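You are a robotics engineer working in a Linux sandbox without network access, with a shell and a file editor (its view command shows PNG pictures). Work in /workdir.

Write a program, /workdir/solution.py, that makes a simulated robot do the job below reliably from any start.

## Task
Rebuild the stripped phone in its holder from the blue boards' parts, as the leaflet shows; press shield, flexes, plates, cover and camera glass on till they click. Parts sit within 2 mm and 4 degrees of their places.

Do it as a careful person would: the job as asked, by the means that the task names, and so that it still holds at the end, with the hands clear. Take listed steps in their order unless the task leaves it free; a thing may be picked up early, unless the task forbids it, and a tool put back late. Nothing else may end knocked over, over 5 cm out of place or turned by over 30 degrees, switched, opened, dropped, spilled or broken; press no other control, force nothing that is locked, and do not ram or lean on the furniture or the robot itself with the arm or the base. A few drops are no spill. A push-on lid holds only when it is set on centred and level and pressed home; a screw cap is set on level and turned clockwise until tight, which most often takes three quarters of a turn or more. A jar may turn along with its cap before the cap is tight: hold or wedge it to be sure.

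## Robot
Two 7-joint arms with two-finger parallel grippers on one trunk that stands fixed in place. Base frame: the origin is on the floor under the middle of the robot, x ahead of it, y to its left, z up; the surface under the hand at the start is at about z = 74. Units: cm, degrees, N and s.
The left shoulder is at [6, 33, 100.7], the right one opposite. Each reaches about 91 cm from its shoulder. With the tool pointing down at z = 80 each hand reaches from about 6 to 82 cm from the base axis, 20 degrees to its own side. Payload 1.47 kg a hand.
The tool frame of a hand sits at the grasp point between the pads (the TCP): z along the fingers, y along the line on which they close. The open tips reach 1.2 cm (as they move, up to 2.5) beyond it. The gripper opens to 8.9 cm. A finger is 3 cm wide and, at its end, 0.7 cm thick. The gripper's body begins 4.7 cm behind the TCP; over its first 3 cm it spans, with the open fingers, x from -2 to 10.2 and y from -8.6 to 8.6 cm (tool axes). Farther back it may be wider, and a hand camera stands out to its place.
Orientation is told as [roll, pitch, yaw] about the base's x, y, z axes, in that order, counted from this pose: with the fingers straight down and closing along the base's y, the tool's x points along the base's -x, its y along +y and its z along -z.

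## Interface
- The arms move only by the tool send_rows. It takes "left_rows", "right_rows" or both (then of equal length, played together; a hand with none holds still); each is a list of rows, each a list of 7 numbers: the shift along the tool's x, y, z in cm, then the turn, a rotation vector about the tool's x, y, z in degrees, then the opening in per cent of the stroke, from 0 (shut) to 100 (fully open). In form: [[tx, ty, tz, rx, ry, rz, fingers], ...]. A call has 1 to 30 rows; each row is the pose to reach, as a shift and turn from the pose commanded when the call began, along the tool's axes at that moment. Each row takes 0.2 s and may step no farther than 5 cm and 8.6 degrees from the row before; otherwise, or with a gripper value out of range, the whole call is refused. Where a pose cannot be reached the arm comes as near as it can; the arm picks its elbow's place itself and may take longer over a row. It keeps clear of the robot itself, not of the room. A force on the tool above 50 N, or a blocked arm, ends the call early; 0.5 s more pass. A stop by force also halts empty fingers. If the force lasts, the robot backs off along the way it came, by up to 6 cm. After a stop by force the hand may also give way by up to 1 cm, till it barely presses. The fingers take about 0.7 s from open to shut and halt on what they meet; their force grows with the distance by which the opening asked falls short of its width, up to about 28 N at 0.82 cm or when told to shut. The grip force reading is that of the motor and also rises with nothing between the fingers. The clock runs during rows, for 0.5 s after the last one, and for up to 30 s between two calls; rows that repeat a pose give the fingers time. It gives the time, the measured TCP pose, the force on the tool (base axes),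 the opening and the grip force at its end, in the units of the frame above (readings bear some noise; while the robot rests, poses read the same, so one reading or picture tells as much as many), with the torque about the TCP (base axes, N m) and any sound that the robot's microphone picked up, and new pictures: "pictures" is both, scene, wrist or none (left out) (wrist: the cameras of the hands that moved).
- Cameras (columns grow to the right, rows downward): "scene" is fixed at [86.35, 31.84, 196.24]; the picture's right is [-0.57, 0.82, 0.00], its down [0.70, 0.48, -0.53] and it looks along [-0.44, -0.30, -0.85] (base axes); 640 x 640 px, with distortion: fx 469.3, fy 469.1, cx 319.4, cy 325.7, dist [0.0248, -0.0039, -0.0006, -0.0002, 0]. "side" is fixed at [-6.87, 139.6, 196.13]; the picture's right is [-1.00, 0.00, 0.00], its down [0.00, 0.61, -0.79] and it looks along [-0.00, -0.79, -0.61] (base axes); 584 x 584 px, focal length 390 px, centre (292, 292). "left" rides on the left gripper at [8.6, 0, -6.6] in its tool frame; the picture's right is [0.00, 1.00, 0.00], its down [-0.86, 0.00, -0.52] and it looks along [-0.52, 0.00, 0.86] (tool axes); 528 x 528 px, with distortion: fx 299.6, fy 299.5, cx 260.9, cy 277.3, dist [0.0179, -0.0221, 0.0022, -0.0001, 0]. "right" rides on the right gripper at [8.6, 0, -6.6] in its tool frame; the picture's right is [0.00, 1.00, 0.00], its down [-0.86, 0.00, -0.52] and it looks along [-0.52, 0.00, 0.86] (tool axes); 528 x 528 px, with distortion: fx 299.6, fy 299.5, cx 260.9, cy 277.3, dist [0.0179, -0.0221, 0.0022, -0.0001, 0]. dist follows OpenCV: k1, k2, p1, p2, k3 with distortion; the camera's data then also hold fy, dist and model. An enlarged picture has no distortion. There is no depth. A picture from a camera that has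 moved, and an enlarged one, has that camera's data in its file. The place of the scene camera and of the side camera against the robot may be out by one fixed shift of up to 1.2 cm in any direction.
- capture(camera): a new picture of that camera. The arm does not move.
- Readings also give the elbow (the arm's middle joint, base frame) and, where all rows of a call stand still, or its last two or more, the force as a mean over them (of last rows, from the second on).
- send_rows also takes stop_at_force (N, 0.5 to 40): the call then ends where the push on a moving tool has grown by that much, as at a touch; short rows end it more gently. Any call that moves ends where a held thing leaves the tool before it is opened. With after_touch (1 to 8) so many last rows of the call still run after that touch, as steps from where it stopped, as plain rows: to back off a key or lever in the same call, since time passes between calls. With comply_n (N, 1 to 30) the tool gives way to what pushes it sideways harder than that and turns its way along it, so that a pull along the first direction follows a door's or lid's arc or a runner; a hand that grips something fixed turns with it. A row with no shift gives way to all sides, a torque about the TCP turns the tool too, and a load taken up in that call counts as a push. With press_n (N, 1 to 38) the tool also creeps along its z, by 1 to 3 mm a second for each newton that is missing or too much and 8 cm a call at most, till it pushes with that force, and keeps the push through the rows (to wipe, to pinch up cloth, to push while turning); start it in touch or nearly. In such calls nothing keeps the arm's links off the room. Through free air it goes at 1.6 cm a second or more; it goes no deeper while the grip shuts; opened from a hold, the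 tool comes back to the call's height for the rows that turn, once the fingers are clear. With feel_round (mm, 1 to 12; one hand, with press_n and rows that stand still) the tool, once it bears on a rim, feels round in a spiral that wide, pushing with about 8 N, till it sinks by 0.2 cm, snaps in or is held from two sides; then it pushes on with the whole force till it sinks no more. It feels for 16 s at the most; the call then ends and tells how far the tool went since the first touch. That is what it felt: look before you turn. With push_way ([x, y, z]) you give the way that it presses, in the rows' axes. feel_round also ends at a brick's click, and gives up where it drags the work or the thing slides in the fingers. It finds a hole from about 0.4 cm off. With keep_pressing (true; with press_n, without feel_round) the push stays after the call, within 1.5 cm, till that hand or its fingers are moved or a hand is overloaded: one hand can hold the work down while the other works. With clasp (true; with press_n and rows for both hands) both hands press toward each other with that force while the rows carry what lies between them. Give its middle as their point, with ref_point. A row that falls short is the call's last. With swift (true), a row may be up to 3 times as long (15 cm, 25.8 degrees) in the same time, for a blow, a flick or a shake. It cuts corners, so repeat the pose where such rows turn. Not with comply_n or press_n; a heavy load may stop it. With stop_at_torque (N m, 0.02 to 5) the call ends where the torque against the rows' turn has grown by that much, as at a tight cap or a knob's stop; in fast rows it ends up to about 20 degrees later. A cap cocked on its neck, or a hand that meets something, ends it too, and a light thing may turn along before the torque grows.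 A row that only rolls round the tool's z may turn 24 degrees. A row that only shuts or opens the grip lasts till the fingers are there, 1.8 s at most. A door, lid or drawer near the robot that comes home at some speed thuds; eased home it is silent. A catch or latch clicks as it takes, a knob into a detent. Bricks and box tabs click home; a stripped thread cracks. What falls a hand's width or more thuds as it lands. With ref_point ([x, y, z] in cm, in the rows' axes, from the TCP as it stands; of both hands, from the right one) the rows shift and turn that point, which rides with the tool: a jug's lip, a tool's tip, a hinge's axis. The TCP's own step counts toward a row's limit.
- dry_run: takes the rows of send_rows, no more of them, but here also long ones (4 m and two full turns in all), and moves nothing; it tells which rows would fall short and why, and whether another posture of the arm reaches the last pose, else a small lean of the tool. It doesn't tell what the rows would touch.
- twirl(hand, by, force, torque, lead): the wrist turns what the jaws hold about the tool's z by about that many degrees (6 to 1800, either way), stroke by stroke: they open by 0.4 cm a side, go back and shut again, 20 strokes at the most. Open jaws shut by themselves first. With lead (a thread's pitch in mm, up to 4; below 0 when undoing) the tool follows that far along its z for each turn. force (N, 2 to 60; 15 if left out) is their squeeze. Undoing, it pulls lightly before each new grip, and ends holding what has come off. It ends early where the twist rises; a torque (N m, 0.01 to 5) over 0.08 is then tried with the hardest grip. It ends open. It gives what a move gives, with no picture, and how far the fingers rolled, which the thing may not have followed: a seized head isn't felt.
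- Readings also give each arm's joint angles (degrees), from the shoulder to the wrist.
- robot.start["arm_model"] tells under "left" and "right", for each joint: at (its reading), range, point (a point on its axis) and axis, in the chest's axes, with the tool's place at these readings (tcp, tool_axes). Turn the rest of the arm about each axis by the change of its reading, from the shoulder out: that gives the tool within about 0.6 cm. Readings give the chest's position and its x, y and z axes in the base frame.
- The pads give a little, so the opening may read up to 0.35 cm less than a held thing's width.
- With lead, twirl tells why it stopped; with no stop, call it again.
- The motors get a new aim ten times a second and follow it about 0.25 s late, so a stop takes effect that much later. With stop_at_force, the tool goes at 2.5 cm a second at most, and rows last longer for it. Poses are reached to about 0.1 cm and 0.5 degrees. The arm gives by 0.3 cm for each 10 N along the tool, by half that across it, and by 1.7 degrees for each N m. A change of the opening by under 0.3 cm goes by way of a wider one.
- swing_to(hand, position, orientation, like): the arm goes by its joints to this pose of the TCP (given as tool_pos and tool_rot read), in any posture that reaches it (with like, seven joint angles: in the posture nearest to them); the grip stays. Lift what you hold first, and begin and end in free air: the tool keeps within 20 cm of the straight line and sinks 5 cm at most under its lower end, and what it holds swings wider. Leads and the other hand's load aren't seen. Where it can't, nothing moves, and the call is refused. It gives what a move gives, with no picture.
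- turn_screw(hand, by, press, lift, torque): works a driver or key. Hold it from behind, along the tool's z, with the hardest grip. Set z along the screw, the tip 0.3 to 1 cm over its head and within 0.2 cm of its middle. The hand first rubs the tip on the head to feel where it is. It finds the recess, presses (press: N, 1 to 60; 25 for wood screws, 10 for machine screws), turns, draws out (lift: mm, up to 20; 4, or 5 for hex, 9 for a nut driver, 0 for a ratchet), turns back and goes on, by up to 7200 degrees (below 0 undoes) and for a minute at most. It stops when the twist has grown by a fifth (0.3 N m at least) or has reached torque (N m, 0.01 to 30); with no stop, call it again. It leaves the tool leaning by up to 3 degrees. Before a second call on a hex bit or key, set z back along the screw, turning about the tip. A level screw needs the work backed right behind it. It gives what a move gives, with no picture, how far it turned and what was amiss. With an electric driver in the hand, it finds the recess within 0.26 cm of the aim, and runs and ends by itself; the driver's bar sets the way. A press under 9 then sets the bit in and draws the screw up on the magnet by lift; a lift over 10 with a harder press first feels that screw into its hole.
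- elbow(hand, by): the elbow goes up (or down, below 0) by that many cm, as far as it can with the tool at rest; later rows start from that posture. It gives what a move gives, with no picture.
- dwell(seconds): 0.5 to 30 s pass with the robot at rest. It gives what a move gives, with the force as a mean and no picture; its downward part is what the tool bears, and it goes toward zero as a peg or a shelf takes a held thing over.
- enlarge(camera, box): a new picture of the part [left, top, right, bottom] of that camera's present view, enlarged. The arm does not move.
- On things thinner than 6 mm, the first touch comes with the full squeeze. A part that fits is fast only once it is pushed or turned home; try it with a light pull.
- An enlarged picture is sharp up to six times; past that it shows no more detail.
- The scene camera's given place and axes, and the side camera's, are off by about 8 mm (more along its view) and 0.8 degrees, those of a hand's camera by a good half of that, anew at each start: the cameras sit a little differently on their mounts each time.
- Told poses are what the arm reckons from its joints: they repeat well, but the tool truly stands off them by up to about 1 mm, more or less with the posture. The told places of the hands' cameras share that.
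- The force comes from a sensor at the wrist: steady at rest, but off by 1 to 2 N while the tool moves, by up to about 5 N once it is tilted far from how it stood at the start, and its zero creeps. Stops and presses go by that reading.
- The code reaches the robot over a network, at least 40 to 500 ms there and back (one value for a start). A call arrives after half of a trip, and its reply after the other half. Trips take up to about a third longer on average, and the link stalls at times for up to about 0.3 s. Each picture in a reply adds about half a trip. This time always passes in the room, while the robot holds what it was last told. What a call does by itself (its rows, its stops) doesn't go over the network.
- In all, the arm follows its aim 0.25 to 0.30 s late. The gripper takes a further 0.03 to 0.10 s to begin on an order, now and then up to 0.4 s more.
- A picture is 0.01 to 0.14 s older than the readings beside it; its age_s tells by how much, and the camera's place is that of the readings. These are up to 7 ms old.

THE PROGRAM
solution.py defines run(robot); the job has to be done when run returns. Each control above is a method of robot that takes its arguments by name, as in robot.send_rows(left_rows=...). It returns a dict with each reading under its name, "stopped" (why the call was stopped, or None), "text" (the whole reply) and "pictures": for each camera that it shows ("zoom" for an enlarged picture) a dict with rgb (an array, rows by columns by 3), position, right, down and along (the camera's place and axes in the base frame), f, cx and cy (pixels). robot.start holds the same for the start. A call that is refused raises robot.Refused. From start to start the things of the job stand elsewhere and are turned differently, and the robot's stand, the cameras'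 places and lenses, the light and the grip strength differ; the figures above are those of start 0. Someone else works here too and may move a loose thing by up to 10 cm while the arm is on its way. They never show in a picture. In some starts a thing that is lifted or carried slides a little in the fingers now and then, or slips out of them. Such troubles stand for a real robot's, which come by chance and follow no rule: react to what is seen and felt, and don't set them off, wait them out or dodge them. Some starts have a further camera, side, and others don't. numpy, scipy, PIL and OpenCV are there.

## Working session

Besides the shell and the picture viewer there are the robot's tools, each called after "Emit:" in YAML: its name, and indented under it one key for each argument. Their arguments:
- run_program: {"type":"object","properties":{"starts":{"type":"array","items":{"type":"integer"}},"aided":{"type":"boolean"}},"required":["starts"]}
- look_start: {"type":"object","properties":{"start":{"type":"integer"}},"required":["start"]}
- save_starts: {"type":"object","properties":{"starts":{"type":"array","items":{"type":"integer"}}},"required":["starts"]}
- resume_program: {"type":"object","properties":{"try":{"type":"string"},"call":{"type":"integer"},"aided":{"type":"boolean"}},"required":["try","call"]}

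Start 0 reads:
t: 0.0
left_tool_pos: [43.01, 17.05, 106.71]
left_tool_rot: [0.0, 0.0, 0.0]
left_ft_force: [0.0, 0.0, 0.0]
left_wrist_torque: [0.0, 0.0, 0.0]
left_finger_gap: 8.88
left_gripper_force: 0.0
left_joint angles: [39.4, -15.3, -14.0, 115.8, -3.7, 79.0, -153.4]
left_elbow: [4.6, 35.81, 130.28]
right_tool_pos: [41.26, -20.93, 105.0]
right_tool_rot: [0.0, 0.0, 0.0]
right_ft_force: [0.0, 0.0, 0.0]
right_wrist_torque: [0.0, 0.0, 0.0]
right_finger_gap: 8.88
right_gripper_force: 0.1
right_joint angles: [79.6, -33.7, -46.6, 122.7, -24.0, 82.6, -138.5]
right_elbow: [7.31, -46.71, 127.1]
chest position: [-0.0, 0.01, 100.71]
chest axes: [[1.0, -0.0002, 0.0], [0.0002, 1.0, 0.0], [0.0, 0.0, 1.0]]
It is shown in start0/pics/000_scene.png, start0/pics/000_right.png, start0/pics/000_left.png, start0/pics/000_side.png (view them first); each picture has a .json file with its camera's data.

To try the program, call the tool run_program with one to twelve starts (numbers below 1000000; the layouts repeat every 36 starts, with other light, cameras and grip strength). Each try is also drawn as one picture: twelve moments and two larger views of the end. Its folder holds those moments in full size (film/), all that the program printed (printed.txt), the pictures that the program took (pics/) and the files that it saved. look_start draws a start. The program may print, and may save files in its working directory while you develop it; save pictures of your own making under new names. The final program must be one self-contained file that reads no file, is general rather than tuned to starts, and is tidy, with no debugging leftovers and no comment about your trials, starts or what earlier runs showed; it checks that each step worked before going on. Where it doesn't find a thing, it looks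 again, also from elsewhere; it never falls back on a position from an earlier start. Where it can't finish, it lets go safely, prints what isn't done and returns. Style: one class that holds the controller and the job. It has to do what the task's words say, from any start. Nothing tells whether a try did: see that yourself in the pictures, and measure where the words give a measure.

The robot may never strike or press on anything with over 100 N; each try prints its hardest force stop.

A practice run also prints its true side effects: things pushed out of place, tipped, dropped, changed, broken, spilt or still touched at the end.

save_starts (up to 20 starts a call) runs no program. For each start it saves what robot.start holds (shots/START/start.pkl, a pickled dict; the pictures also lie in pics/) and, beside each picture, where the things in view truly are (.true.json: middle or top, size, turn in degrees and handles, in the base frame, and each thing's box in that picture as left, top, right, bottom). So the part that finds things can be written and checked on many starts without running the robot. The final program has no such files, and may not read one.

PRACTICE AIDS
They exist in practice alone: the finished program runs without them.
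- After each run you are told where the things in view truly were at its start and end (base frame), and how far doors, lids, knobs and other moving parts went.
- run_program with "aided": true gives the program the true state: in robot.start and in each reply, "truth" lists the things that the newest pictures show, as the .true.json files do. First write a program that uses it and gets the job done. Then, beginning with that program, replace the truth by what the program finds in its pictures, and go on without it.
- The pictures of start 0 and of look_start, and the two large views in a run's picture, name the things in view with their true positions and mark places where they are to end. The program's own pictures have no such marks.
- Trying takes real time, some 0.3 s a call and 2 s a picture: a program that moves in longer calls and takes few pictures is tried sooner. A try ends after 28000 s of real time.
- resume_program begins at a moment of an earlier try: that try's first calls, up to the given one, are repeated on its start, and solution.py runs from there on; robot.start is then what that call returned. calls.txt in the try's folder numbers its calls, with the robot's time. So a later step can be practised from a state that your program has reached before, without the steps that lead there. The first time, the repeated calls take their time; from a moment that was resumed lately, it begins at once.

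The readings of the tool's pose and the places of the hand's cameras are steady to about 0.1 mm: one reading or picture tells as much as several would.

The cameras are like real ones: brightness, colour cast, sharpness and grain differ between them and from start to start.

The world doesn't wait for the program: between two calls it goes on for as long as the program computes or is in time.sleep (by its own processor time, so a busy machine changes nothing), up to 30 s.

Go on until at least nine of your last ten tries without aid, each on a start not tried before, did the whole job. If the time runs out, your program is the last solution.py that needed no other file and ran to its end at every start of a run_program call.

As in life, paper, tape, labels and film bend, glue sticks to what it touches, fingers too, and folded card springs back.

```bash
cd /workdir; ls -laR . | head -60; nproc; free -g; python3 -c "import cv2, numpy, scipy; print(cv2.__version__, numpy.__version__, scipy.__version__)"
```

```text
.:
total 16
drwxr-xr-x  4 agent agent 4096 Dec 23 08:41 .
drwxr-xr-x 22 root  root  4096 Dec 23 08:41 ..
drwxr-xr-x  2 agent agent 4096 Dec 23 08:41 pics
drwxr-xr-x  3 agent agent 4096 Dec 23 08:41 start0

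./pics:
total 8
drwxr-xr-x 2 agent agent 4096 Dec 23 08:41 .
drwxr-xr-x 4 agent agent 4096 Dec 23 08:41 ..

./start0:
total 12
drwxr-xr-x 3 agent agent 4096 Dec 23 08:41 .
drwxr-xr-x 4 agent agent 4096 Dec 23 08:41 ..
drwxr-xr-x 2 agent agent 4096 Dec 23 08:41 pics

./start0/pics:
total 1736
drwxr-xr-x 2 agent agent   4096 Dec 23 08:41 .
drwxr-xr-x 3 agent agent   4096 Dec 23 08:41 ..
-rw-r--r-- 1 agent agent    273 Jan  1  1970 000_left.json
-rw-r--r-- 1 agent agent 384471 Jan  1  1970 000_left.png
-rw-r--r-- 1 agent agent    275 Jan  1  1970 000_right.json
-rw-r--r-- 1 agent agent 323170 Jan  1  1970 000_right.png
-rw-r--r-- 1 agent agent    273 Jan  1  1970 000_scene.json
-rw-r--r-- 1 agent agent 613017 Jan  1  1970 000_scene.png
-rw-r--r-- 1 agent agent    193 Jan  1  1970 000_side.json
-rw-r--r-- 1 agent agent 426445 Jan  1  1970 000_side.png
2
               total        used        free      shared  buff/cache   available
Mem:               3           0           3           0           0           3
Swap:              0           0           0
4.12.0 2.3.5 1.16.1
```

View /workdir/start0/pics/000_scene.png

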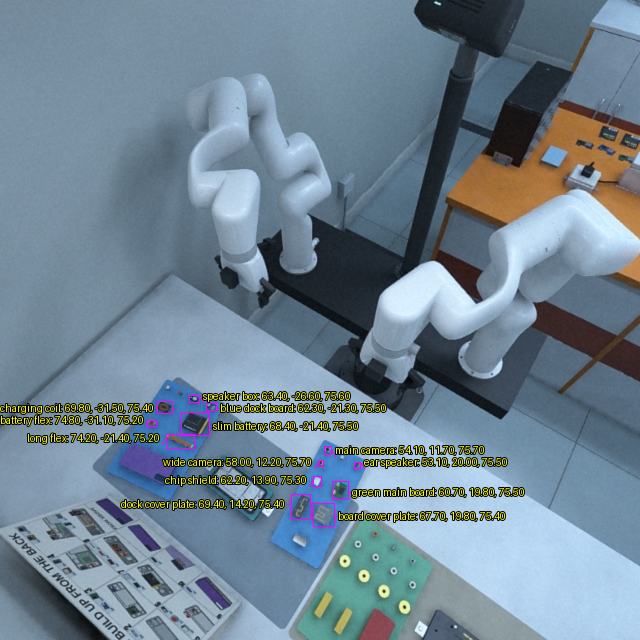

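View /workdir/start0/pics/000_right.png

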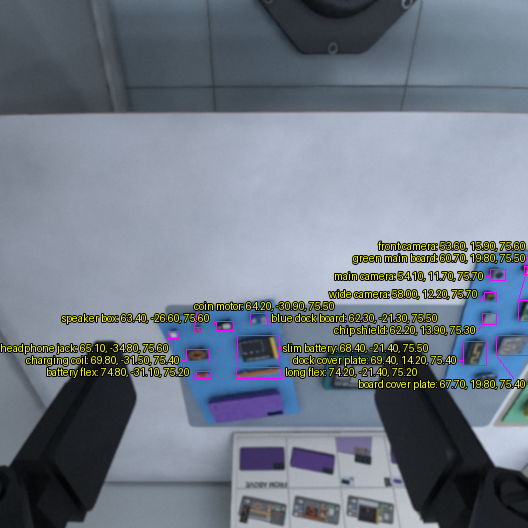

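View /workdir/start0/pics/000_left.png

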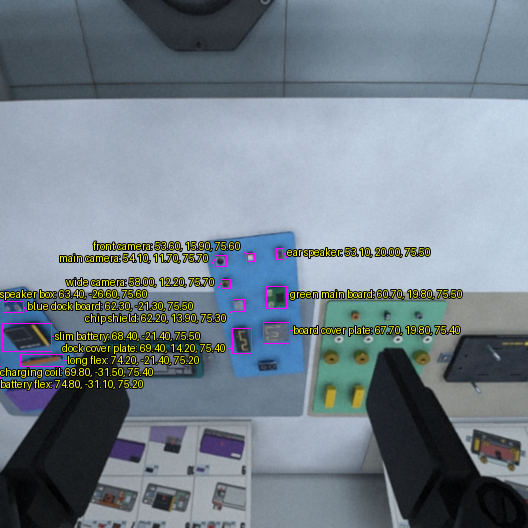

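View /workdir/start0/pics/000_side.png

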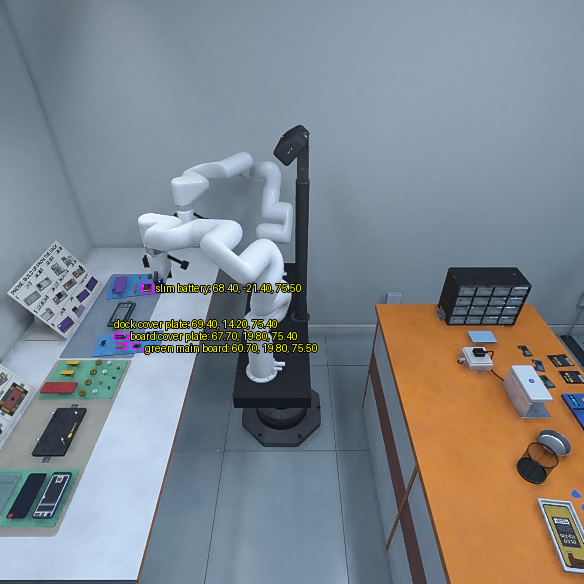

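Emit:
save_starts:
  starts: [0,1,2,3,4,5,6,7,8,9,10,11,12,13,14,15,16,17,18,19]

```text
shots/0: start.pkl, pics/000_scene.true.json, pics/000_right.true.json, pics/000_left.true.json, pics/000_side.true.json
shots/1: start.pkl, pics/000_scene.true.json, pics/000_right.true.json, pics/000_left.true.json, pics/000_side.true.json
shots/2: start.pkl, pics/000_scene.true.json, pics/000_right.true.json, pics/000_left.true.json, pics/000_side.true.json
shots/3: start.pkl, pics/000_scene.true.json, pics/000_right.true.json, pics/000_left.true.json, pics/000_side.true.json
shots/4: start.pkl, pics/000_scene.true.json, pics/000_right.true.json, pics/000_left.true.json, pics/000_side.true.json
shots/5: start.pkl, pics/000_scene.true.json, pics/000_right.true.json, pics/000_left.true.json, pics/000_side.true.json
shots/6: start.pkl, pics/000_scene.true.json, pics/000_right.true.json, pics/000_left.true.json, pics/000_side.true.json
shots/7: start.pkl, pics/000_scene.true.json, pics/000_right.true.json, pics/000_left.true.json, pics/000_side.true.json
shots/8: start.pkl, pics/000_scene.true.json, pics/000_right.true.json, pics/000_left.true.json, pics/000_side.true.json
shots/9: start.pkl, pics/000_scene.true.json, pics/000_right.true.json, pics/000_left.true.json, pics/000_side.true.json
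shots/10: start.pkl, pics/000_scene.true.json, pics/000_right.true.json, pics/000_left.true.json, pics/000_side.true.json
shots/11: start.pkl, pics/000_scene.true.json, pics/000_right.true.json, pics/000_left.true.json, pics/000_side.true.json
shots/12: start.pkl, pics/000_scene.true.json, pics/000_right.true.json, pics/000_left.true.json, pics/000_side.true.json
shots/13: start.pkl, pics/000_scene.true.json, pics/000_right.true.json, pics/000_left.true.json, pics/000_side.true.json
shots/14: start.pkl, pics/000_scene.true.json, pics/000_right.true.json, pics/000_left.true.json, pics/000_side.true.json
shots/15: start.pkl, pics/000_scene.true.json, pics/000_right.true.json, pics/000_left.true.json, pics/000_side.true.json
shots/16: start.pkl, pics/000_scene.true.json, pics/000_right.true.json, pics/000_left.true.json, pics/000_side.true.json
shots/17: start.pkl, pics/000_scene.true.json, pics/000_right.true.json, pics/000_left.true.json, pics/000_side.true.json
shots/18: start.pkl, pics/000_scene.true.json, pics/000_right.true.json, pics/000_left.true.json, pics/000_side.true.json
shots/19: start.pkl, pics/000_scene.true.json, pics/000_right.true.json, pics/000_left.true.json, pics/000_side.true.json
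```

```bash
cd /workdir; for f in start0/pics/*.json; do echo $f; cat $f; echo; done; ls -R shots | head -40
```

```text
start0/pics/000_left.json
{"position": [34.45, 17.19, 113.32], "right": [0.0002, 1.0, 0.0001], "down": [0.8555, -0.0002, 0.5179], "along": [0.5179, -0.0001, -0.8555], "f": 299.6, "cx": 260.9, "cy": 277.3, "fy": 299.5, "dist": [0.0179, -0.0221, 0.0022, -0.0001, 0], "model": "radial", "age_s": 0.028}
start0/pics/000_right.json
{"position": [32.63, -20.91, 111.63], "right": [-0.0002, 1.0, -0.0005], "down": [0.8555, 0.0004, 0.5178], "along": [0.5178, -0.0003, -0.8555], "f": 299.6, "cx": 260.9, "cy": 277.3, "fy": 299.5, "dist": [0.0179, -0.0221, 0.0022, -0.0001, 0], "model": "radial", "age_s": 0.023}
start0/pics/000_scene.json
{"position": [86.35, 31.84, 196.24], "right": [-0.5694, 0.822, 0.0], "down": [0.696, 0.4821, -0.5321], "along": [-0.4374, -0.303, -0.8467], "f": 469.3, "cx": 319.4, "cy": 325.7, "fy": 469.1, "dist": [0.0248, -0.0039, -0.0006, -0.0002, 0], "model": "radial", "age_s": 0.074}
start0/pics/000_side.json
{"position": [-6.87, 139.6, 196.13], "right": [-1.0, 0.0027, 0.0], "down": [0.0016, 0.6126, -0.7904], "along": [-0.0021, -0.7904, -0.6126], "f": 389.9, "cx": 292.0, "cy": 292.0, "age_s": 0.106}
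shots:
0
1
10
11
12
13
14
15
16
17
18
19
2
3
4
5
6
7
8
9

shots/0:
pics
start.pkl

shots/0/pics:
000_left.json
000_left.png
000_left.true.json
000_right.json
000_right.png
000_right.true.json
000_scene.json
000_scene.png
000_scene.true.json
000_side.json
000_side.png
000_side.true.json
```

```bash
cd /workdir; for c in scene right left side; do echo == $c; cat shots/0/pics/000_$c.true.json; echo; done; python3 -c "
import pickle
s=pickle.load(open('shots/0/start.pkl','rb'))
for k,v in s.items():
    if k=='pictures':
        for c,p in v.items(): print(c,{a:(b if a!='rgb' else b.shape) for a,b in p.items()})
    else: print(k,':',v)
"
```

```text
== scene
{"time_s": 0.0, "things": [{"name": "green main board", "centre": [60.7, 19.8, 75.5], "size": [2.7, 3.6, 0.3], "yaw": -83.0, "tilt": 0, "foot_top_z": [75.3, 75.6], "box": [332, 481, 348, 499]}, {"name": "blue dock board", "centre": [62.3, -21.3, 75.5], "size": [2.3, 1.6, 0.5], "yaw": -78.0, "tilt": 0, "foot_top_z": [75.3, 75.8], "box": [206, 402, 216, 410]}, {"name": "ear speaker", "centre": [53.1, 20.0, 75.5], "size": [0.9, 1.5, 0.5], "yaw": -83.0, "tilt": 0, "foot_top_z": [75.3, 75.8], "box": [354, 462, 360, 468]}, {"name": "front camera", "centre": [53.6, 15.9, 75.6], "size": [0.9, 0.9, 0.5], "yaw": -83.0, "tilt": 0, "foot_top_z": [75.3, 75.8]}, {"name": "main camera", "centre": [54.1, 11.7, 75.7], "size": [1.3, 1.3, 0.8], "yaw": -83.0, "tilt": 0, "foot_top_z": [75.3, 76.1], "box": [324, 446, 331, 454]}, {"name": "wide camera", "centre": [58.0, 12.2, 75.7], "size": [1.1, 1.1, 0.8], "yaw": -83.0, "tilt": 0, "foot_top_z": [75.3, 76.1], "box": [318, 460, 323, 466]}, {"name": "speaker box", "centre": [63.4, -26.6, 75.6], "size": [2.3, 1.3, 0.5], "yaw": -78.0, "tilt": 0, "foot_top_z": [75.3, 75.8], "box": [189, 395, 199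, 402]}, {"name": "coin motor", "centre": [64.2, -30.9, 75.5], "size": [1.0, 1.0, 0.4], "yaw": -78.0, "tilt": 0, "foot_top_z": [75.3, 75.7]}, {"name": "headphone jack", "centre": [65.1, -34.8, 75.6], "size": [1.1, 0.9, 0.5], "yaw": -78.0, "tilt": 0, "foot_top_z": [75.3, 75.8]}, {"name": "slim battery", "centre": [68.4, -21.4, 75.5], "size": [6.0, 4.6, 0.5], "yaw": -78.0, "tilt": 0, "foot_top_z": [75.3, 75.8], "box": [181, 412, 209, 435]}, {"name": "charging coil", "centre": [69.8, -31.5, 75.4], "size": [3.4, 2.3, 0.1], "yaw": -78.0, "tilt": 0, "foot_top_z": [75.3, 75.4], "box": [157, 401, 172, 413]}, {"name": "chip shield", "centre": [62.2, 13.9, 75.3], "size": [1.5, 1.9, 0.3], "yaw": -83.0, "tilt": 0, "foot_top_z": [75.1, 75.4], "box": [313, 476, 321, 486]}, {"name": "long flex", "centre": [74.2, -21.4, 75.2], "size": [7.8, 0.8, 0.4], "yaw": -78.0, "tilt": 0, "foot_top_z": [75.0, 75.4], "box": [166, 434, 194, 448]}, {"name": "battery flex", "centre": [74.8, -31.1, 75.2], "size": [2.2, 0.8, 0.4], "yaw": -78.0, "tilt": 0, "foot_top_z": [75.0, 75.4], "box": [147, 420, 156, 426]}, {"name": "board cover plate", "centre": [67.7, 19.8, 75.4], "size": [4.1, 3.9, 0.2], "yaw": -83.0, "tilt": 0, "foot_top_z": [75.3, 75.5], "box": [313, 503, 334, 526]}, {"name": "dock cover plate", "centre": [69.4, 14.2, 75.4], "size": [2.4, 5.3, 0.2], "yaw": -83.0, "tilt": 0, "foot_top_z": [75.3, 75.5], "box": [291, 494, 310, 519]}]}
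== right
{"time_s": 0.0, "things": [{"name": "green main board", "centre": [60.7, 19.8, 75.5], "size": [2.7, 3.6, 0.3], "yaw": -83.0, "tilt": 0, "foot_top_z": [75.3, 75.6], "box": [518, 300, 545, 321]}, {"name": "blue dock board", "centre": [62.3, -21.3, 75.5], "size": [2.3, 1.6, 0.5], "yaw": -78.0, "tilt": 0, "foot_top_z": [75.3, 75.8], "box": [250, 313, 267, 325]}, {"name": "ear speaker", "centre": [53.1, 20.0, 75.5], "size": [0.9, 1.5, 0.5], "yaw": -83.0, "tilt": 0, "foot_top_z": [75.3, 75.8]}, {"name": "front camera", "centre": [53.6, 15.9, 75.6], "size": [0.9, 0.9, 0.5], "yaw": -83.0, "tilt": 0, "foot_top_z": [75.3, 75.8], "box": [524, 266, 534, 274]}, {"name": "main camera", "centre": [54.1, 11.7, 75.7], "size": [1.3, 1.3, 0.8], "yaw": -83.0, "tilt": 0, "foot_top_z": [75.3, 76.1], "box": [490, 269, 505, 280]}, {"name": "wide camera", "centre": [58.0, 12.2, 75.7], "size": [1.1, 1.1, 0.8], "yaw": -83.0, "tilt": 0, "foot_top_z": [75.3, 76.1], "box": [484, 292, 496, 301]}, {"name": "speaker box", "centre": [63.4, -26.6, 75.6], "size": [2.3, 1.3, 0.5], "yaw": -78.0, "tilt": 0, "foot_top_z": [75.3, 75.8], "box": [216, 321, 233, 330]}, {"name": "coin motor", "centre": [64.2, -30.9, 75.5], "size": [1.0, 1.0, 0.4], "yaw": -78.0, "tilt": 0, "foot_top_z": [75.3, 75.7], "box": [194, 327, 201, 333]}, {"name": "headphone jack", "centre": [65.1, -34.8, 75.6], "size": [1.1, 0.9, 0.5], "yaw": -78.0, "tilt": 0, "foot_top_z": [75.3, 75.8], "box": [168, 331, 178, 338]}, {"name": "slim battery", "centre": [68.4, -21.4, 75.5], "size": [6.0, 4.6, 0.5], "yaw": -78.0, "tilt": 0, "foot_top_z": [75.3, 75.8], "box": [237, 335, 279, 363]}, {"name": "charging coil", "centre": [69.8, -31.5, 75.4], "size": [3.4, 2.3, 0.1], "yaw": -78.0, "tilt": 0, "foot_top_z": [75.3, 75.4], "box": [186, 349, 209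, 361]}, {"name": "chip shield", "centre": [62.2, 13.9, 75.3], "size": [1.5, 1.9, 0.3], "yaw": -83.0, "tilt": 0, "foot_top_z": [75.1, 75.4], "box": [482, 313, 496, 324]}, {"name": "long flex", "centre": [74.2, -21.4, 75.2], "size": [7.8, 0.8, 0.4], "yaw": -78.0, "tilt": 0, "foot_top_z": [75.0, 75.4], "box": [236, 367, 281, 378]}, {"name": "battery flex", "centre": [74.8, -31.1, 75.2], "size": [2.2, 0.8, 0.4], "yaw": -78.0, "tilt": 0, "foot_top_z": [75.0, 75.4], "box": [196, 371, 210, 378]}, {"name": "board cover plate", "centre": [67.7, 19.8, 75.4], "size": [4.1, 3.9, 0.2], "yaw": -83.0, "tilt": 0, "foot_top_z": [75.3, 75.5], "box": [496, 335, 530, 355]}, {"name": "dock cover plate", "centre": [69.4, 14.2, 75.4], "size": [2.4, 5.3, 0.2], "yaw": -83.0, "tilt": 0, "foot_top_z": [75.3, 75.5], "box": [463, 341, 486, 365]}]}
== left
{"time_s": 0.0, "things": [{"name": "green main board", "centre": [60.7, 19.8, 75.5], "size": [2.7, 3.6, 0.3], "yaw": -83.0, "tilt": 0, "foot_top_z": [75.3, 75.6], "box": [266, 286, 286, 308]}, {"name": "blue dock board", "centre": [62.3, -21.3, 75.5], "size": [2.3, 1.6, 0.5], "yaw": -78.0, "tilt": 0, "foot_top_z": [75.3, 75.8], "box": [3, 301, 23, 312]}, {"name": "ear speaker", "centre": [53.1, 20.0, 75.5], "size": [0.9, 1.5, 0.5], "yaw": -83.0, "tilt": 0, "foot_top_z": [75.3, 75.8], "box": [276, 248, 283, 259]}, {"name": "front camera", "centre": [53.6, 15.9, 75.6], "size": [0.9, 0.9, 0.5], "yaw": -83.0, "tilt": 0, "foot_top_z": [75.3, 75.8], "box": [247, 253, 254, 261]}, {"name": "main camera", "centre": [54.1, 11.7, 75.7], "size": [1.3, 1.3, 0.8], "yaw": -83.0, "tilt": 0, "foot_top_z": [75.3, 76.1], "box": [215, 255, 226, 266]}, {"name": "wide camera", "centre": [58.0, 12.2, 75.7], "size": [1.1, 1.1, 0.8], "yaw": -83.0, "tilt": 0, "foot_top_z":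 [75.3, 76.1], "box": [221, 279, 230, 288]}, {"name": "speaker box", "centre": [63.4, -26.6, 75.6], "size": [2.3, 1.3, 0.5], "yaw": -78.0, "tilt": 0, "foot_top_z": [75.3, 75.8], "box": [-27, 308, -8, 318]}, {"name": "coin motor", "centre": [64.2, -30.9, 75.5], "size": [1.0, 1.0, 0.4], "yaw": -78.0, "tilt": 0, "foot_top_z": [75.3, 75.7]}, {"name": "headphone jack", "centre": [65.1, -34.8, 75.6], "size": [1.1, 0.9, 0.5], "yaw": -78.0, "tilt": 0, "foot_top_z": [75.3, 75.8]}, {"name": "slim battery", "centre": [68.4, -21.4, 75.5], "size": [6.0, 4.6, 0.5], "yaw": -78.0, "tilt": 0, "foot_top_z": [75.3, 75.8], "box": [2, 323, 51, 351]}, {"name": "charging coil", "centre": [69.8, -31.5, 75.4], "size": [3.4, 2.3, 0.1], "yaw": -78.0, "tilt": 0, "foot_top_z": [75.3, 75.4], "box": [-33, 335, -14, 349]}, {"name": "chip shield", "centre": [62.2, 13.9, 75.3], "size": [1.5, 1.9, 0.3], "yaw": -83.0, "tilt": 0, "foot_top_z": [75.1, 75.4], "box": [233, 299, 244, 311]}, {"name": "long flex", "centre": [74.2, -21.4, 75.2], "size": [7.8, 0.8, 0.4], "yaw": -78.0, "tilt": 0, "foot_top_z": [75.0, 75.4], "box": [20, 354, 63, 366]}, {"name": "battery flex", "centre": [74.8, -31.1, 75.2], "size": [2.2, 0.8, 0.4], "yaw": -78.0, "tilt": 0, "foot_top_z": [75.0, 75.4], "box": [-18, 360, -3, 366]}, {"name": "board cover plate", "centre": [67.7, 19.8, 75.4], "size": [4.1, 3.9, 0.2], "yaw": -83.0, "tilt": 0, "foot_top_z": [75.3, 75.5], "box": [263, 322, 289, 343]}, {"name": "dock cover plate", "centre": [69.4, 14.2, 75.4], "size": [2.4, 5.3, 0.2], "yaw": -83.0, "tilt": 0, "foot_top_z": [75.3, 75.5], "box": [232, 328, 251, 353]}]}
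== side
{"time_s": 0.0, "things": [{"name": "green main board", "centre": [60.7, 19.8, 75.5], "size": [2.7, 3.6, 0.3], "yaw": -83.0, "tilt": 0, "foot_top_z": [75.3, 75.6], "box": [132, 343, 141, 348]}, {"name": "blue dock board", "centre": [62.3, -21.3, 75.5], "size": [2.3, 1.6, 0.5], "yaw": -78.0, "tilt": 0, "foot_top_z": [75.3, 75.8]}, {"name": "ear speaker", "centre": [53.1, 20.0, 75.5], "size": [0.9, 1.5, 0.5], "yaw": -83.0, "tilt": 0, "foot_top_z": [75.3, 75.8]}, {"name": "front camera", "centre": [53.6, 15.9, 75.6], "size": [0.9, 0.9, 0.5], "yaw": -83.0, "tilt": 0, "foot_top_z": [75.3, 75.8]}, {"name": "main camera", "centre": [54.1, 11.7, 75.7], "size": [1.3, 1.3, 0.8], "yaw": -83.0, "tilt": 0, "foot_top_z": [75.3, 76.1]}, {"name": "wide camera", "centre": [58.0, 12.2, 75.7], "size": [1.1, 1.1, 0.8], "yaw": -83.0, "tilt": 0, "foot_top_z": [75.3, 76.1]}, {"name": "speaker box", "centre": [63.4, -26.6, 75.6], "size": [2.3, 1.3, 0.5], "yaw": -78.0, "tilt": 0, "foot_top_z": [75.3, 75.8]}, {"name": "coin motor", "centre": [64.2, -30.9, 75.5], "size": [1.0, 1.0, 0.4], "yaw": -78.0, "tilt": 0, "foot_top_z": [75.3, 75.7]}, {"name": "headphone jack", "centre": [65.1, -34.8, 75.6], "size": [1.1, 0.9, 0.5], "yaw": -78.0, "tilt": 0, "foot_top_z": [75.3, 75.8]}, {"name": "slim battery", "centre": [68.4, -21.4, 75.5], "size": [6.0, 4.6, 0.5], "yaw": -78.0, "tilt": 0, "foot_top_z": [75.3, 75.8], "box": [142, 283, 152, 292]}, {"name": "charging coil", "centre": [69.8, -31.5, 75.4], "size": [3.4, 2.3, 0.1], "yaw": -78.0, "tilt": 0, "foot_top_z": [75.3, 75.4]}, {"name": "chip shield", "centre": [62.2, 13.9, 75.3], "size": [1.5, 1.9, 0.3], "yaw": -83.0, "tilt": 0, "foot_top_z": [75.1, 75.4]}, {"name": "long flex", "centre": [74.2, -21.4, 75.2], "size": [7.8, 0.8, 0.4], "yaw": -78.0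, "tilt": 0, "foot_top_z": [75.0, 75.4]}, {"name": "battery flex", "centre": [74.8, -31.1, 75.2], "size": [2.2, 0.8, 0.4], "yaw": -78.0, "tilt": 0, "foot_top_z": [75.0, 75.4]}, {"name": "board cover plate", "centre": [67.7, 19.8, 75.4], "size": [4.1, 3.9, 0.2], "yaw": -83.0, "tilt": 0, "foot_top_z": [75.3, 75.5], "box": [115, 342, 126, 349]}, {"name": "dock cover plate", "centre": [69.4, 14.2, 75.4], "size": [2.4, 5.3, 0.2], "yaw": -83.0, "tilt": 0, "foot_top_z": [75.3, 75.5], "box": [114, 334, 128, 339]}]}
stopped : None
text : t: 0.0
left_tool_pos: [43.01, 17.05, 106.71]
left_tool_rot: [0.0, 0.0, 0.0]
left_ft_force: [0.0, 0.0, 0.0]
left_wrist_torque: [0.0, 0.0, 0.0]
left_finger_gap: 8.88
left_gripper_force: 0.0
left_joint angles: [39.4, -15.3, -14.0, 115.8, -3.7, 79.0, -153.4]
left_elbow: [4.6, 35.81, 130.28]
right_tool_pos: [41.26, -20.93, 105.0]
right_tool_rot: [0.0, 0.0, 0.0]
right_ft_force: [0.0, 0.0, 0.0]
right_wrist_torque: [0.0, 0.0, 0.0]
right_finger_gap: 8.88
right_gripper_force: 0.1
right_joint angles: [79.6, -33.7, -46.6, 122.7, -24.0, 82.6, -138.5]
right_elbow: [7.31, -46.71, 127.1]
chest position: [-0.0, 0.01, 100.71]
chest axes: [[1.0, -0.0002, 0.0], [0.0002, 1.0, 0.0], [0.0, 0.0, 1.0]]
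t : 0.0
left_tool_pos : [43.01, 17.05, 106.71]
left_tool_rot : [0.0, 0.0, 0.0]
left_ft_force : [0.0, 0.0, 0.0]
left_wrist_torque : [0.0, 0.0, 0.0]
left_finger_gap : 8.88
left_gripper_force : 0.0
left_joint angles : [39.4, -15.3, -14.0, 115.8, -3.7, 79.0, -153.4]
left_elbow : [4.6, 35.81, 130.28]
right_tool_pos : [41.26, -20.93, 105.0]
right_tool_rot : [0.0, 0.0, 0.0]
right_ft_force : [0.0, 0.0, 0.0]
right_wrist_torque : [0.0, 0.0, 0.0]
right_finger_gap : 8.88
right_gripper_force : 0.1
right_joint angles : [79.6, -33.7, -46.6, 122.7, -24.0, 82.6, -138.5]
right_elbow : [7.31, -46.71, 127.1]
chest position : [-0.0, 0.01, 100.71]
chest axes : [[1.0, -0.0002, 0.0], [0.0002, 1.0, 0.0], [0.0, 0.0, 1.0]]
scene {'position': array([ 86.35,  31.84, 196.24]), 'right': array([-0.5694,  0.822 ,  0.    ]), 'down': array([ 0.696 ,  0.4821, -0.5321]), 'along': array([-0.4374, -0.303 , -0.8467]), 'f': 469.3, 'cx': 319.4, 'cy': 325.7, 'fy': 469.1, 'dist': array([ 0.0248, -0.0039, -0.0006, -0.0002,  0.    ]), 'model': 'radial', 'age_s': 0.074, 'rgb': (640, 640, 3)}
right {'position': array([ 32.63, -20.91, 111.63]), 'right': array([-2.e-04,  1.e+00, -5.e-04]), 'down': array([8.555e-01, 4.000e-04, 5.178e-01]), 'along': array([ 5.178e-01, -3.000e-04, -8.555e-01]), 'f': 299.6, 'cx': 260.9, 'cy': 277.3, 'fy': 299.5, 'dist': array([ 0.0179, -0.0221,  0.0022, -0.0001,  0.    ]), 'model': 'radial', 'age_s': 0.023, 'rgb': (528, 528, 3)}
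left {'position': array([ 34.45,  17.19, 113.32]), 'right': array([2.e-04, 1.e+00, 1.e-04]), 'down': array([ 8.555e-01, -2.000e-04,  5.179e-01]), 'along': array([ 5.179e-01, -1.000e-04, -8.555e-01]), 'f': 299.6, 'cx': 260.9, 'cy': 277.3, 'fy': 299.5, 'dist': array([ 0.0179, -0.0221,  0.0022, -0.0001,  0.    ]), 'model': 'radial', 'age_s': 0.028, 'rgb': (528, 528, 3)}
side {'position': array([ -6.87, 139.6 , 196.13]), 'right': array([-1.    ,  0.0027,  0.    ]), 'down': array([ 0.0016,  0.6126, -0.7904]), 'along': array([-0.0021, -0.7904, -0.6126]), 'f': 389.9, 'cx': 292.0, 'cy': 292.0, 'age_s': 0.106, 'rgb': (584, 584, 3)}
arm_model : {'left': {'at': [39.42, -15.28, -13.96, 115.84, -3.72, 79.0, -153.38], 'range': [[-175.0, 175.0], [-116.0, 118.0], [-175.0, 175.0], [-3.0, 181.0], [-175.0, 175.0], [-95.0, 178.0], [-175.0, 175.0]], 'point': [[6.0, 33.0, 0.0], [6.0, 33.0, 0.0], [0.03, 37.9, 28.26], [4.63, 35.76, 29.61], [36.23, 20.47, 30.68], [36.23, 20.47, 30.68], [43.03, 17.06, 20.99]], 'axis': [[0.0, 0.0, -1.0], [0.635, 0.7725, 0.0], [0.2036, -0.1674, -0.9646], [0.4365, 0.8974, -0.0636], [-0.8775, 0.4403, 0.1902], [0.4485, 0.8938, 0.0001], [-0.0007, 0.0002, 1.0]], 'slides': [False, False, False, False, False, False, False], 'tcp': [43.04, 17.06, 6.01], 'tool_axes': [[-1.0, 0.0005, -0.0007], [0.0005, 1.0, -0.0002], [0.0007, -0.0002, -1.0]]}, 'right': {'at': [79.59, -33.66, -46.6, 122.71, -24.0, 82.57, -138.47], 'range': [[-175.0, 175.0], [-116.0, 118.0], [-175.0, 175.0], [-3.0, 181.0], [-175.0, 175.0], [-95.0, 178.0], [-175.0, 175.0]], 'point': [[6.0, -33.0, 0.0], [6.0, -33.0, 0.0], [3.06, -48.97, 24.39], [7.36, -46.71, 26.39], [35.56, -25.95, 28.98], [35.56, -25.95, 28.98], [41.25, -20.91, 19.28]], 'axis': [[0.0, 0.0, 1.0], [-0.9835, 0.1808, 0.0], [-0.1002, -0.5452, 0.8323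], [-0.5665, 0.719, 0.4027], [0.7424, 0.6573, -0.1293], [-0.663, 0.7487, -0.0006], [0.0004, -0.0005, -1.0]], 'slides': [False, False, False, False, False, False, False], 'tcp': [41.26, -20.92, 4.3], 'tool_axes': [[-1.0, 0.0002, -0.0004], [0.0002, 1.0, -0.0005], [0.0004, -0.0005, -1.0]]}}
```

Emit:
save_starts:
  starts: [20,21,22,23,24,25,26,27,28,29,30,31,32,33,34,35]

```text
shots/20: start.pkl, pics/000_scene.true.json, pics/000_right.true.json, pics/000_left.true.json, pics/000_side.true.json
shots/21: start.pkl, pics/000_scene.true.json, pics/000_right.true.json, pics/000_left.true.json, pics/000_side.true.json
shots/22: start.pkl, pics/000_scene.true.json, pics/000_right.true.json, pics/000_left.true.json, pics/000_side.true.json
shots/23: start.pkl, pics/000_scene.true.json, pics/000_right.true.json, pics/000_left.true.json, pics/000_side.true.json
shots/24: start.pkl, pics/000_scene.true.json, pics/000_right.true.json, pics/000_left.true.json, pics/000_side.true.json
shots/25: start.pkl, pics/000_scene.true.json, pics/000_right.true.json, pics/000_left.true.json, pics/000_side.true.json
shots/26: start.pkl, pics/000_scene.true.json, pics/000_right.true.json, pics/000_left.true.json, pics/000_side.true.json
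shots/27: start.pkl, pics/000_scene.true.json, pics/000_right.true.json, pics/000_left.true.json, pics/000_side.true.json
shots/28: start.pkl, pics/000_scene.true.json, pics/000_right.true.json, pics/000_left.true.json, pics/000_side.true.json
shots/29: start.pkl, pics/000_scene.true.json, pics/000_right.true.json, pics/000_left.true.json, pics/000_side.true.json
shots/30: start.pkl, pics/000_scene.true.json, pics/000_right.true.json, pics/000_left.true.json, pics/000_side.true.json
shots/31: start.pkl, pics/000_scene.true.json, pics/000_right.true.json, pics/000_left.true.json, pics/000_side.true.json
shots/32: start.pkl, pics/000_scene.true.json, pics/000_right.true.json, pics/000_left.true.json, pics/000_side.true.json
shots/33: start.pkl, pics/000_scene.true.json, pics/000_right.true.json, pics/000_left.true.json, pics/000_side.true.json
shots/34: start.pkl, pics/000_scene.true.json, pics/000_right.true.json, pics/000_left.true.json, pics/000_side.true.json
shots/35: start.pkl, pics/000_scene.true.json, pics/000_right.true.json, pics/000_left.true.json, pics/000_side.true.json
```

```bash
cd /workdir; mkdir -p tmp; python3 -c "
import json,glob,pickle
import numpy as np, cv2
for s in range(36):
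    d={}
    for f in glob.glob(f'shots/{s}/pics/*.true.json'):
        for t in json.load(open(f))['things']: d[t['name']]=t
    st=pickle.load(open(f'shots/{s}/start.pkl','rb'))
    print(s,len(d),list(st['pictures']),st['left_tool_pos'],st['right_tool_pos'],st['chest position'], [ (n,t['centre'],t['yaw']) for n,t in d.items() if 'main board' in n or 'battery' in n and 'flex' not in n])
names={}
for s in range(36):
    d={}
    for f in glob.glob(f'shots/{s}/pics/*.true.json'):
        for t in json.load(open(f))['things']: d[t['name']]=t
    for n,t in d.items(): names.setdefault(n,[]).append((s,tuple(t['size'])))
for n,v in names.items(): print(n,len(v),set(x[1] for x in v))
for k in range(4):
    ims=[]
    for s in range(9*k,9*k+9):
        im=cv2.imread(f'shots/{s}/pics/000_scene.png'); cv2.putText(im,str(s),(10,40),0,1.2,(0,0,255),2); ims.append(im)
    cv2.imwrite(f'tmp/scenes{k}.png',np.vstack([np.hstack(ims[i*3:i*3+3]) for i in range(3)]))
"
```

```text
0 16 ['scene', 'right', 'left', 'side'] [43.01, 17.05, 106.71] [41.26, -20.93, 105.0] [-0.0, 0.01, 100.71] [('green main board', [60.7, 19.8, 75.5], -83.0), ('slim battery', [68.4, -21.4, 75.5], -78.0)]
1 16 ['scene', 'right', 'left', 'side'] [41.19, 21.08, 109.5] [42.1, -19.2, 107.98] [-0.02, 0.0, 100.69] [('green main board', [66.5, 30.6, 75.5], -85.0), ('slim battery', [63.0, -10.1, 75.5], -116.0)]
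2 16 ['scene', 'right', 'left', 'side'] [34.41, 61.17, 99.78] [42.21, -18.93, 101.89] [-0.01, 0.0, 100.68] [('green main board', [64.6, 31.4, 75.5], -89.0), ('slim battery', [65.9, -11.3, 75.5], -83.0)]
3 16 ['scene', 'right', 'left', 'side'] [40.65, 22.08, 103.9] [43.49, -15.73, 104.28] [0.0, 0.01, 100.71] [('green main board', [66.5, 30.5, 75.5], -92.0), ('slim battery', [61.2, -9.3, 75.5], -82.0)]
4 16 ['scene', 'right', 'left', 'side'] [45.46, 66.27, 100.25] [40.57, -22.29, 108.49] [-0.01, 0.0, 100.69] [('green main board', [67.4, 26.9, 75.5], -92.0), ('slim battery', [68.1, -19.1, 75.5], -71.0)]
5 16 ['scene', 'right', 'left', 'side'] [41.66, 20.24, 106.44] [37.34, -11.79, 108.75] [0.01, 0.01, 100.71] [('green main board', [61.0, 29.2, 75.5], -84.0), ('slim battery', [53.5, -11.9, 75.5], -89.0)]
6 16 ['scene', 'right', 'left', 'side'] [48.7, 22.02, 99.63] [42.32, -18.56, 104.44] [-0.02, 0.01, 100.7] [('green main board', [65.7, 30.9, 75.5], -91.0), ('slim battery', [61.5, -13.2, 75.5], -70.0)]
7 16 ['scene', 'right', 'left', 'side'] [43.57, 15.6, 105.93] [44.08, -14.16, 101.29] [0.0, 0.0, 100.71] [('green main board', [66.6, 31.2, 75.5], -93.0), ('slim battery', [62.1, -13.0, 75.5], -80.0)]
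8 16 ['scene', 'right', 'left', 'side'] [46.12, 65.47, 108.07] [42.13, -19.19, 103.7] [-0.0, -0.0, 100.7] [('green main board', [64.8, 24.8, 75.5], -87.0), ('slim battery', [68.2, -17.2, 75.5], -107.0)]
9 16 ['scene', 'right', 'left', 'side'] [40.37, 22.66, 109.45] [43.64, -15.48, 106.94] [-0.01, -0.01, 100.7] [('green main board', [60.7, 31.2, 75.5], -88.0), ('slim battery', [64.9, -7.6, 75.5], -103.0)]
10 16 ['scene', 'right', 'left', 'side'] [44.14, 13.95, 105.32] [42.46, -18.34, 100.5] [0.01, 0.01, 100.7] [('green main board', [64.7, 26.4, 75.5], -97.0), ('slim battery', [67.5, -13.5, 75.5], -106.0)]
11 16 ['scene', 'right', 'left', 'side'] [45.2, 10.02, 103.1] [53.17, -28.25, 101.58] [-0.01, 0.01, 100.71] [('green main board', [69.6, 21.7, 75.5], -96.0), ('slim battery', [61.6, -20.1, 75.5], -85.0)]
12 16 ['scene', 'right', 'left', 'side'] [57.58, 21.37, 98.99] [36.72, -13.59, 107.94] [-0.01, -0.02, 100.7] [('green main board', [61.9, 31.3, 75.5], -94.0), ('slim battery', [65.2, -10.4, 75.5], -89.0)]
13 16 ['scene', 'right', 'left', 'side'] [40.75, 21.96, 105.0] [43.56, -15.59, 101.37] [-0.01, 0.0, 100.71] [('green main board', [61.1, 28.7, 75.5], -79.0), ('slim battery', [61.8, -10.5, 75.5], -84.0)]
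14 16 ['scene', 'right', 'left', 'side'] [49.48, 20.03, 98.68] [37.7, -10.57, 109.47] [-0.01, 0.01, 100.69] [('green main board', [65.8, 30.9, 75.5], -93.0), ('slim battery', [57.7, -10.3, 75.5], -95.0)]
15 16 ['scene', 'right', 'left', 'side'] [44.87, 11.37, 104.54] [40.56, -22.28, 104.8] [0.0, -0.0, 100.71] [('green main board', [65.5, 24.5, 75.5], -85.0), ('slim battery', [62.2, -15.1, 75.5], -117.0)]
16 16 ['scene', 'right', 'left', 'side'] [34.73, 60.94, 108.17] [41.79, -19.92, 104.33] [0.01, 0.02, 100.69] [('green main board', [63.5, 30.6, 75.5], -91.0), ('slim battery', [55.8, -11.9, 75.5], -91.0)]
17 16 ['scene', 'right', 'left', 'side'] [42.6, 18.07, 104.08] [42.53, -18.14, 108.17] [0.0, -0.01, 100.7] [('green main board', [68.3, 26.0, 75.5], -88.0), ('slim battery', [63.1, -19.6, 75.5], -69.0)]
18 16 ['scene', 'right', 'left', 'side'] [35.45, 16.73, 109.55] [42.68, -17.9, 104.33] [0.0, 0.01, 100.69] [('green main board', [61.8, 30.4, 75.5], -93.0), ('slim battery', [55.2, -12.3, 75.5], -95.0)]
19 16 ['scene', 'right', 'left', 'side'] [35.19, 60.44, 108.84] [40.87, -21.73, 102.31] [-0.01, 0.01, 100.68] [('green main board', [65.9, 30.0, 75.5], -83.0), ('slim battery', [61.8, -12.1, 75.5], -111.0)]
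20 16 ['scene', 'right', 'left', 'side'] [46.41, 65.12, 109.38] [41.68, -20.21, 107.14] [0.01, -0.01, 100.69] [('green main board', [66.6, 25.4, 75.5], -84.0), ('slim battery', [60.7, -21.9, 75.5], -67.0)]
21 16 ['scene', 'right', 'left', 'side'] [47.38, 63.81, 98.7] [47.73, -26.41, 100.23] [-0.01, -0.0, 100.71] [('green main board', [66.0, 21.3, 75.5], -97.0), ('slim battery', [65.3, -19.0, 75.5], -105.0)]
22 16 ['scene', 'right', 'left', 'side'] [46.12, 23.52, 107.44] [42.54, -18.14, 105.41] [0.0, 0.0, 100.7] [('green main board', [62.7, 30.3, 75.5], -91.0), ('slim battery', [62.1, -8.6, 75.5], -99.0)]
23 16 ['scene', 'right', 'left', 'side'] [56.12, 25.28, 99.07] [56.43, -31.3, 101.73] [0.0, -0.0, 100.7] [('green main board', [69.3, 26.9, 75.5], -89.0), ('slim battery', [63.0, -11.6, 75.5], -103.0)]
24 16 ['scene', 'right', 'left', 'side'] [42.67, 17.89, 106.51] [39.9, -23.5, 109.24] [0.01, -0.0, 100.71] [('green main board', [67.3, 21.6, 75.5], -87.0), ('slim battery', [66.9, -16.9, 75.5], -104.0)]
25 16 ['scene', 'right', 'left', 'side'] [42.84, 17.41, 105.32] [43.78, -15.06, 105.51] [-0.02, 0.01, 100.69] [('green main board', [57.8, 29.2, 75.5], -82.0), ('slim battery', [61.3, -16.7, 75.5], -66.0)]
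26 16 ['scene', 'right', 'left', 'side'] [42.29, 18.8, 102.92] [42.55, -18.21, 102.41] [0.0, 0.02, 100.7] [('green main board', [62.3, 30.5, 75.5], -84.0), ('slim battery', [66.7, -8.0, 75.5], -89.0)]
27 16 ['scene', 'right', 'left', 'side'] [44.03, 14.23, 102.6] [39.85, -23.54, 106.59] [-0.01, -0.02, 100.72] [('green main board', [61.9, 18.4, 75.5], -80.0), ('slim battery', [61.5, -23.2, 75.5], -86.0)]
28 16 ['scene', 'right', 'left', 'side'] [42.49, 18.29, 103.42] [57.91, -30.35, 99.39] [-0.02, -0.0, 100.7] [('green main board', [71.9, 23.6, 75.5], -88.0), ('slim battery', [62.0, -12.3, 75.5], -101.0)]
29 16 ['scene', 'right', 'left', 'side'] [45.05, 66.78, 100.81] [46.7, -26.14, 99.26] [-0.01, 0.01, 100.7] [('green main board', [64.9, 24.9, 75.5], -83.0), ('slim battery', [70.0, -12.9, 75.5], -104.0)]
30 16 ['scene', 'right', 'left', 'side'] [40.25, 22.85, 108.5] [46.41, -20.96, 100.36] [-0.01, -0.0, 100.7] [('green main board', [67.4, 29.2, 75.5], -84.0), ('slim battery', [65.5, -8.6, 75.5], -112.0)]
31 16 ['scene', 'right', 'left', 'side'] [48.5, 22.36, 98.84] [36.32, -14.61, 109.26] [0.01, 0.01, 100.7] [('green main board', [65.3, 31.3, 75.5], -88.0), ('slim battery', [58.4, -11.9, 75.5], -98.0)]
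32 16 ['scene', 'right', 'left', 'side'] [50.42, 27.49, 99.92] [43.31, -16.31, 106.85] [-0.0, -0.01, 100.7] [('green main board', [66.3, 29.6, 75.5], -84.0), ('slim battery', [60.7, -12.7, 75.5], -89.0)]
33 16 ['scene', 'right', 'left', 'side'] [35.08, 60.54, 108.13] [41.36, -20.72, 108.28] [0.01, -0.0, 100.69] [('green main board', [65.7, 31.2, 75.5], -86.0), ('slim battery', [63.2, -13.1, 75.5], -97.0)]
34 16 ['scene', 'right', 'left', 'side'] [36.87, 13.33, 107.37] [45.99, -26.96, 102.04] [-0.0, -0.01, 100.68] [('green main board', [63.3, 20.2, 75.5], -83.0), ('slim battery', [61.7, -20.8, 75.5], -88.0)]
35 16 ['scene', 'right', 'left', 'side'] [41.59, 20.12, 104.5] [36.6, -13.96, 108.44] [-0.02, -0.01, 100.72] [('green main board', [60.1, 29.8, 75.5], -86.0), ('slim battery', [54.9, -10.3, 75.5], -86.0)]
green main board 36 {(2.7, 3.6, 0.3)}
blue dock board 36 {(2.3, 1.6, 0.5)}
ear speaker 35 {(0.9, 1.5, 0.5)}
front camera 33 {(0.9, 0.9, 0.5)}
main camera 36 {(1.3, 1.3, 0.8)}
wide camera 34 {(1.1, 1.1, 0.8)}
speaker box 36 {(2.3, 1.3, 0.5)}
coin motor 36 {(1.0, 1.0, 0.4)}
headphone jack 36 {(1.1, 0.9, 0.5)}
slim battery 36 {(6.0, 4.6, 0.5)}
charging coil 36 {(3.4, 2.3, 0.1)}
chip shield 36 {(1.5, 1.9, 0.3)}
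long flex 36 {(7.8, 0.8, 0.4)}
battery flex 36 {(2.2, 0.8, 0.4)}
board cover plate 36 {(4.1, 3.9, 0.2)}
dock cover plate 36 {(2.4, 5.3, 0.2)}
purple back cover 3 {(13.6, 6.0, 1.0)}
camera glass 2 {(3.3, 1.8, 0.4)}
selfie camera 1 {(0.9, 0.9, 0.4)}
```

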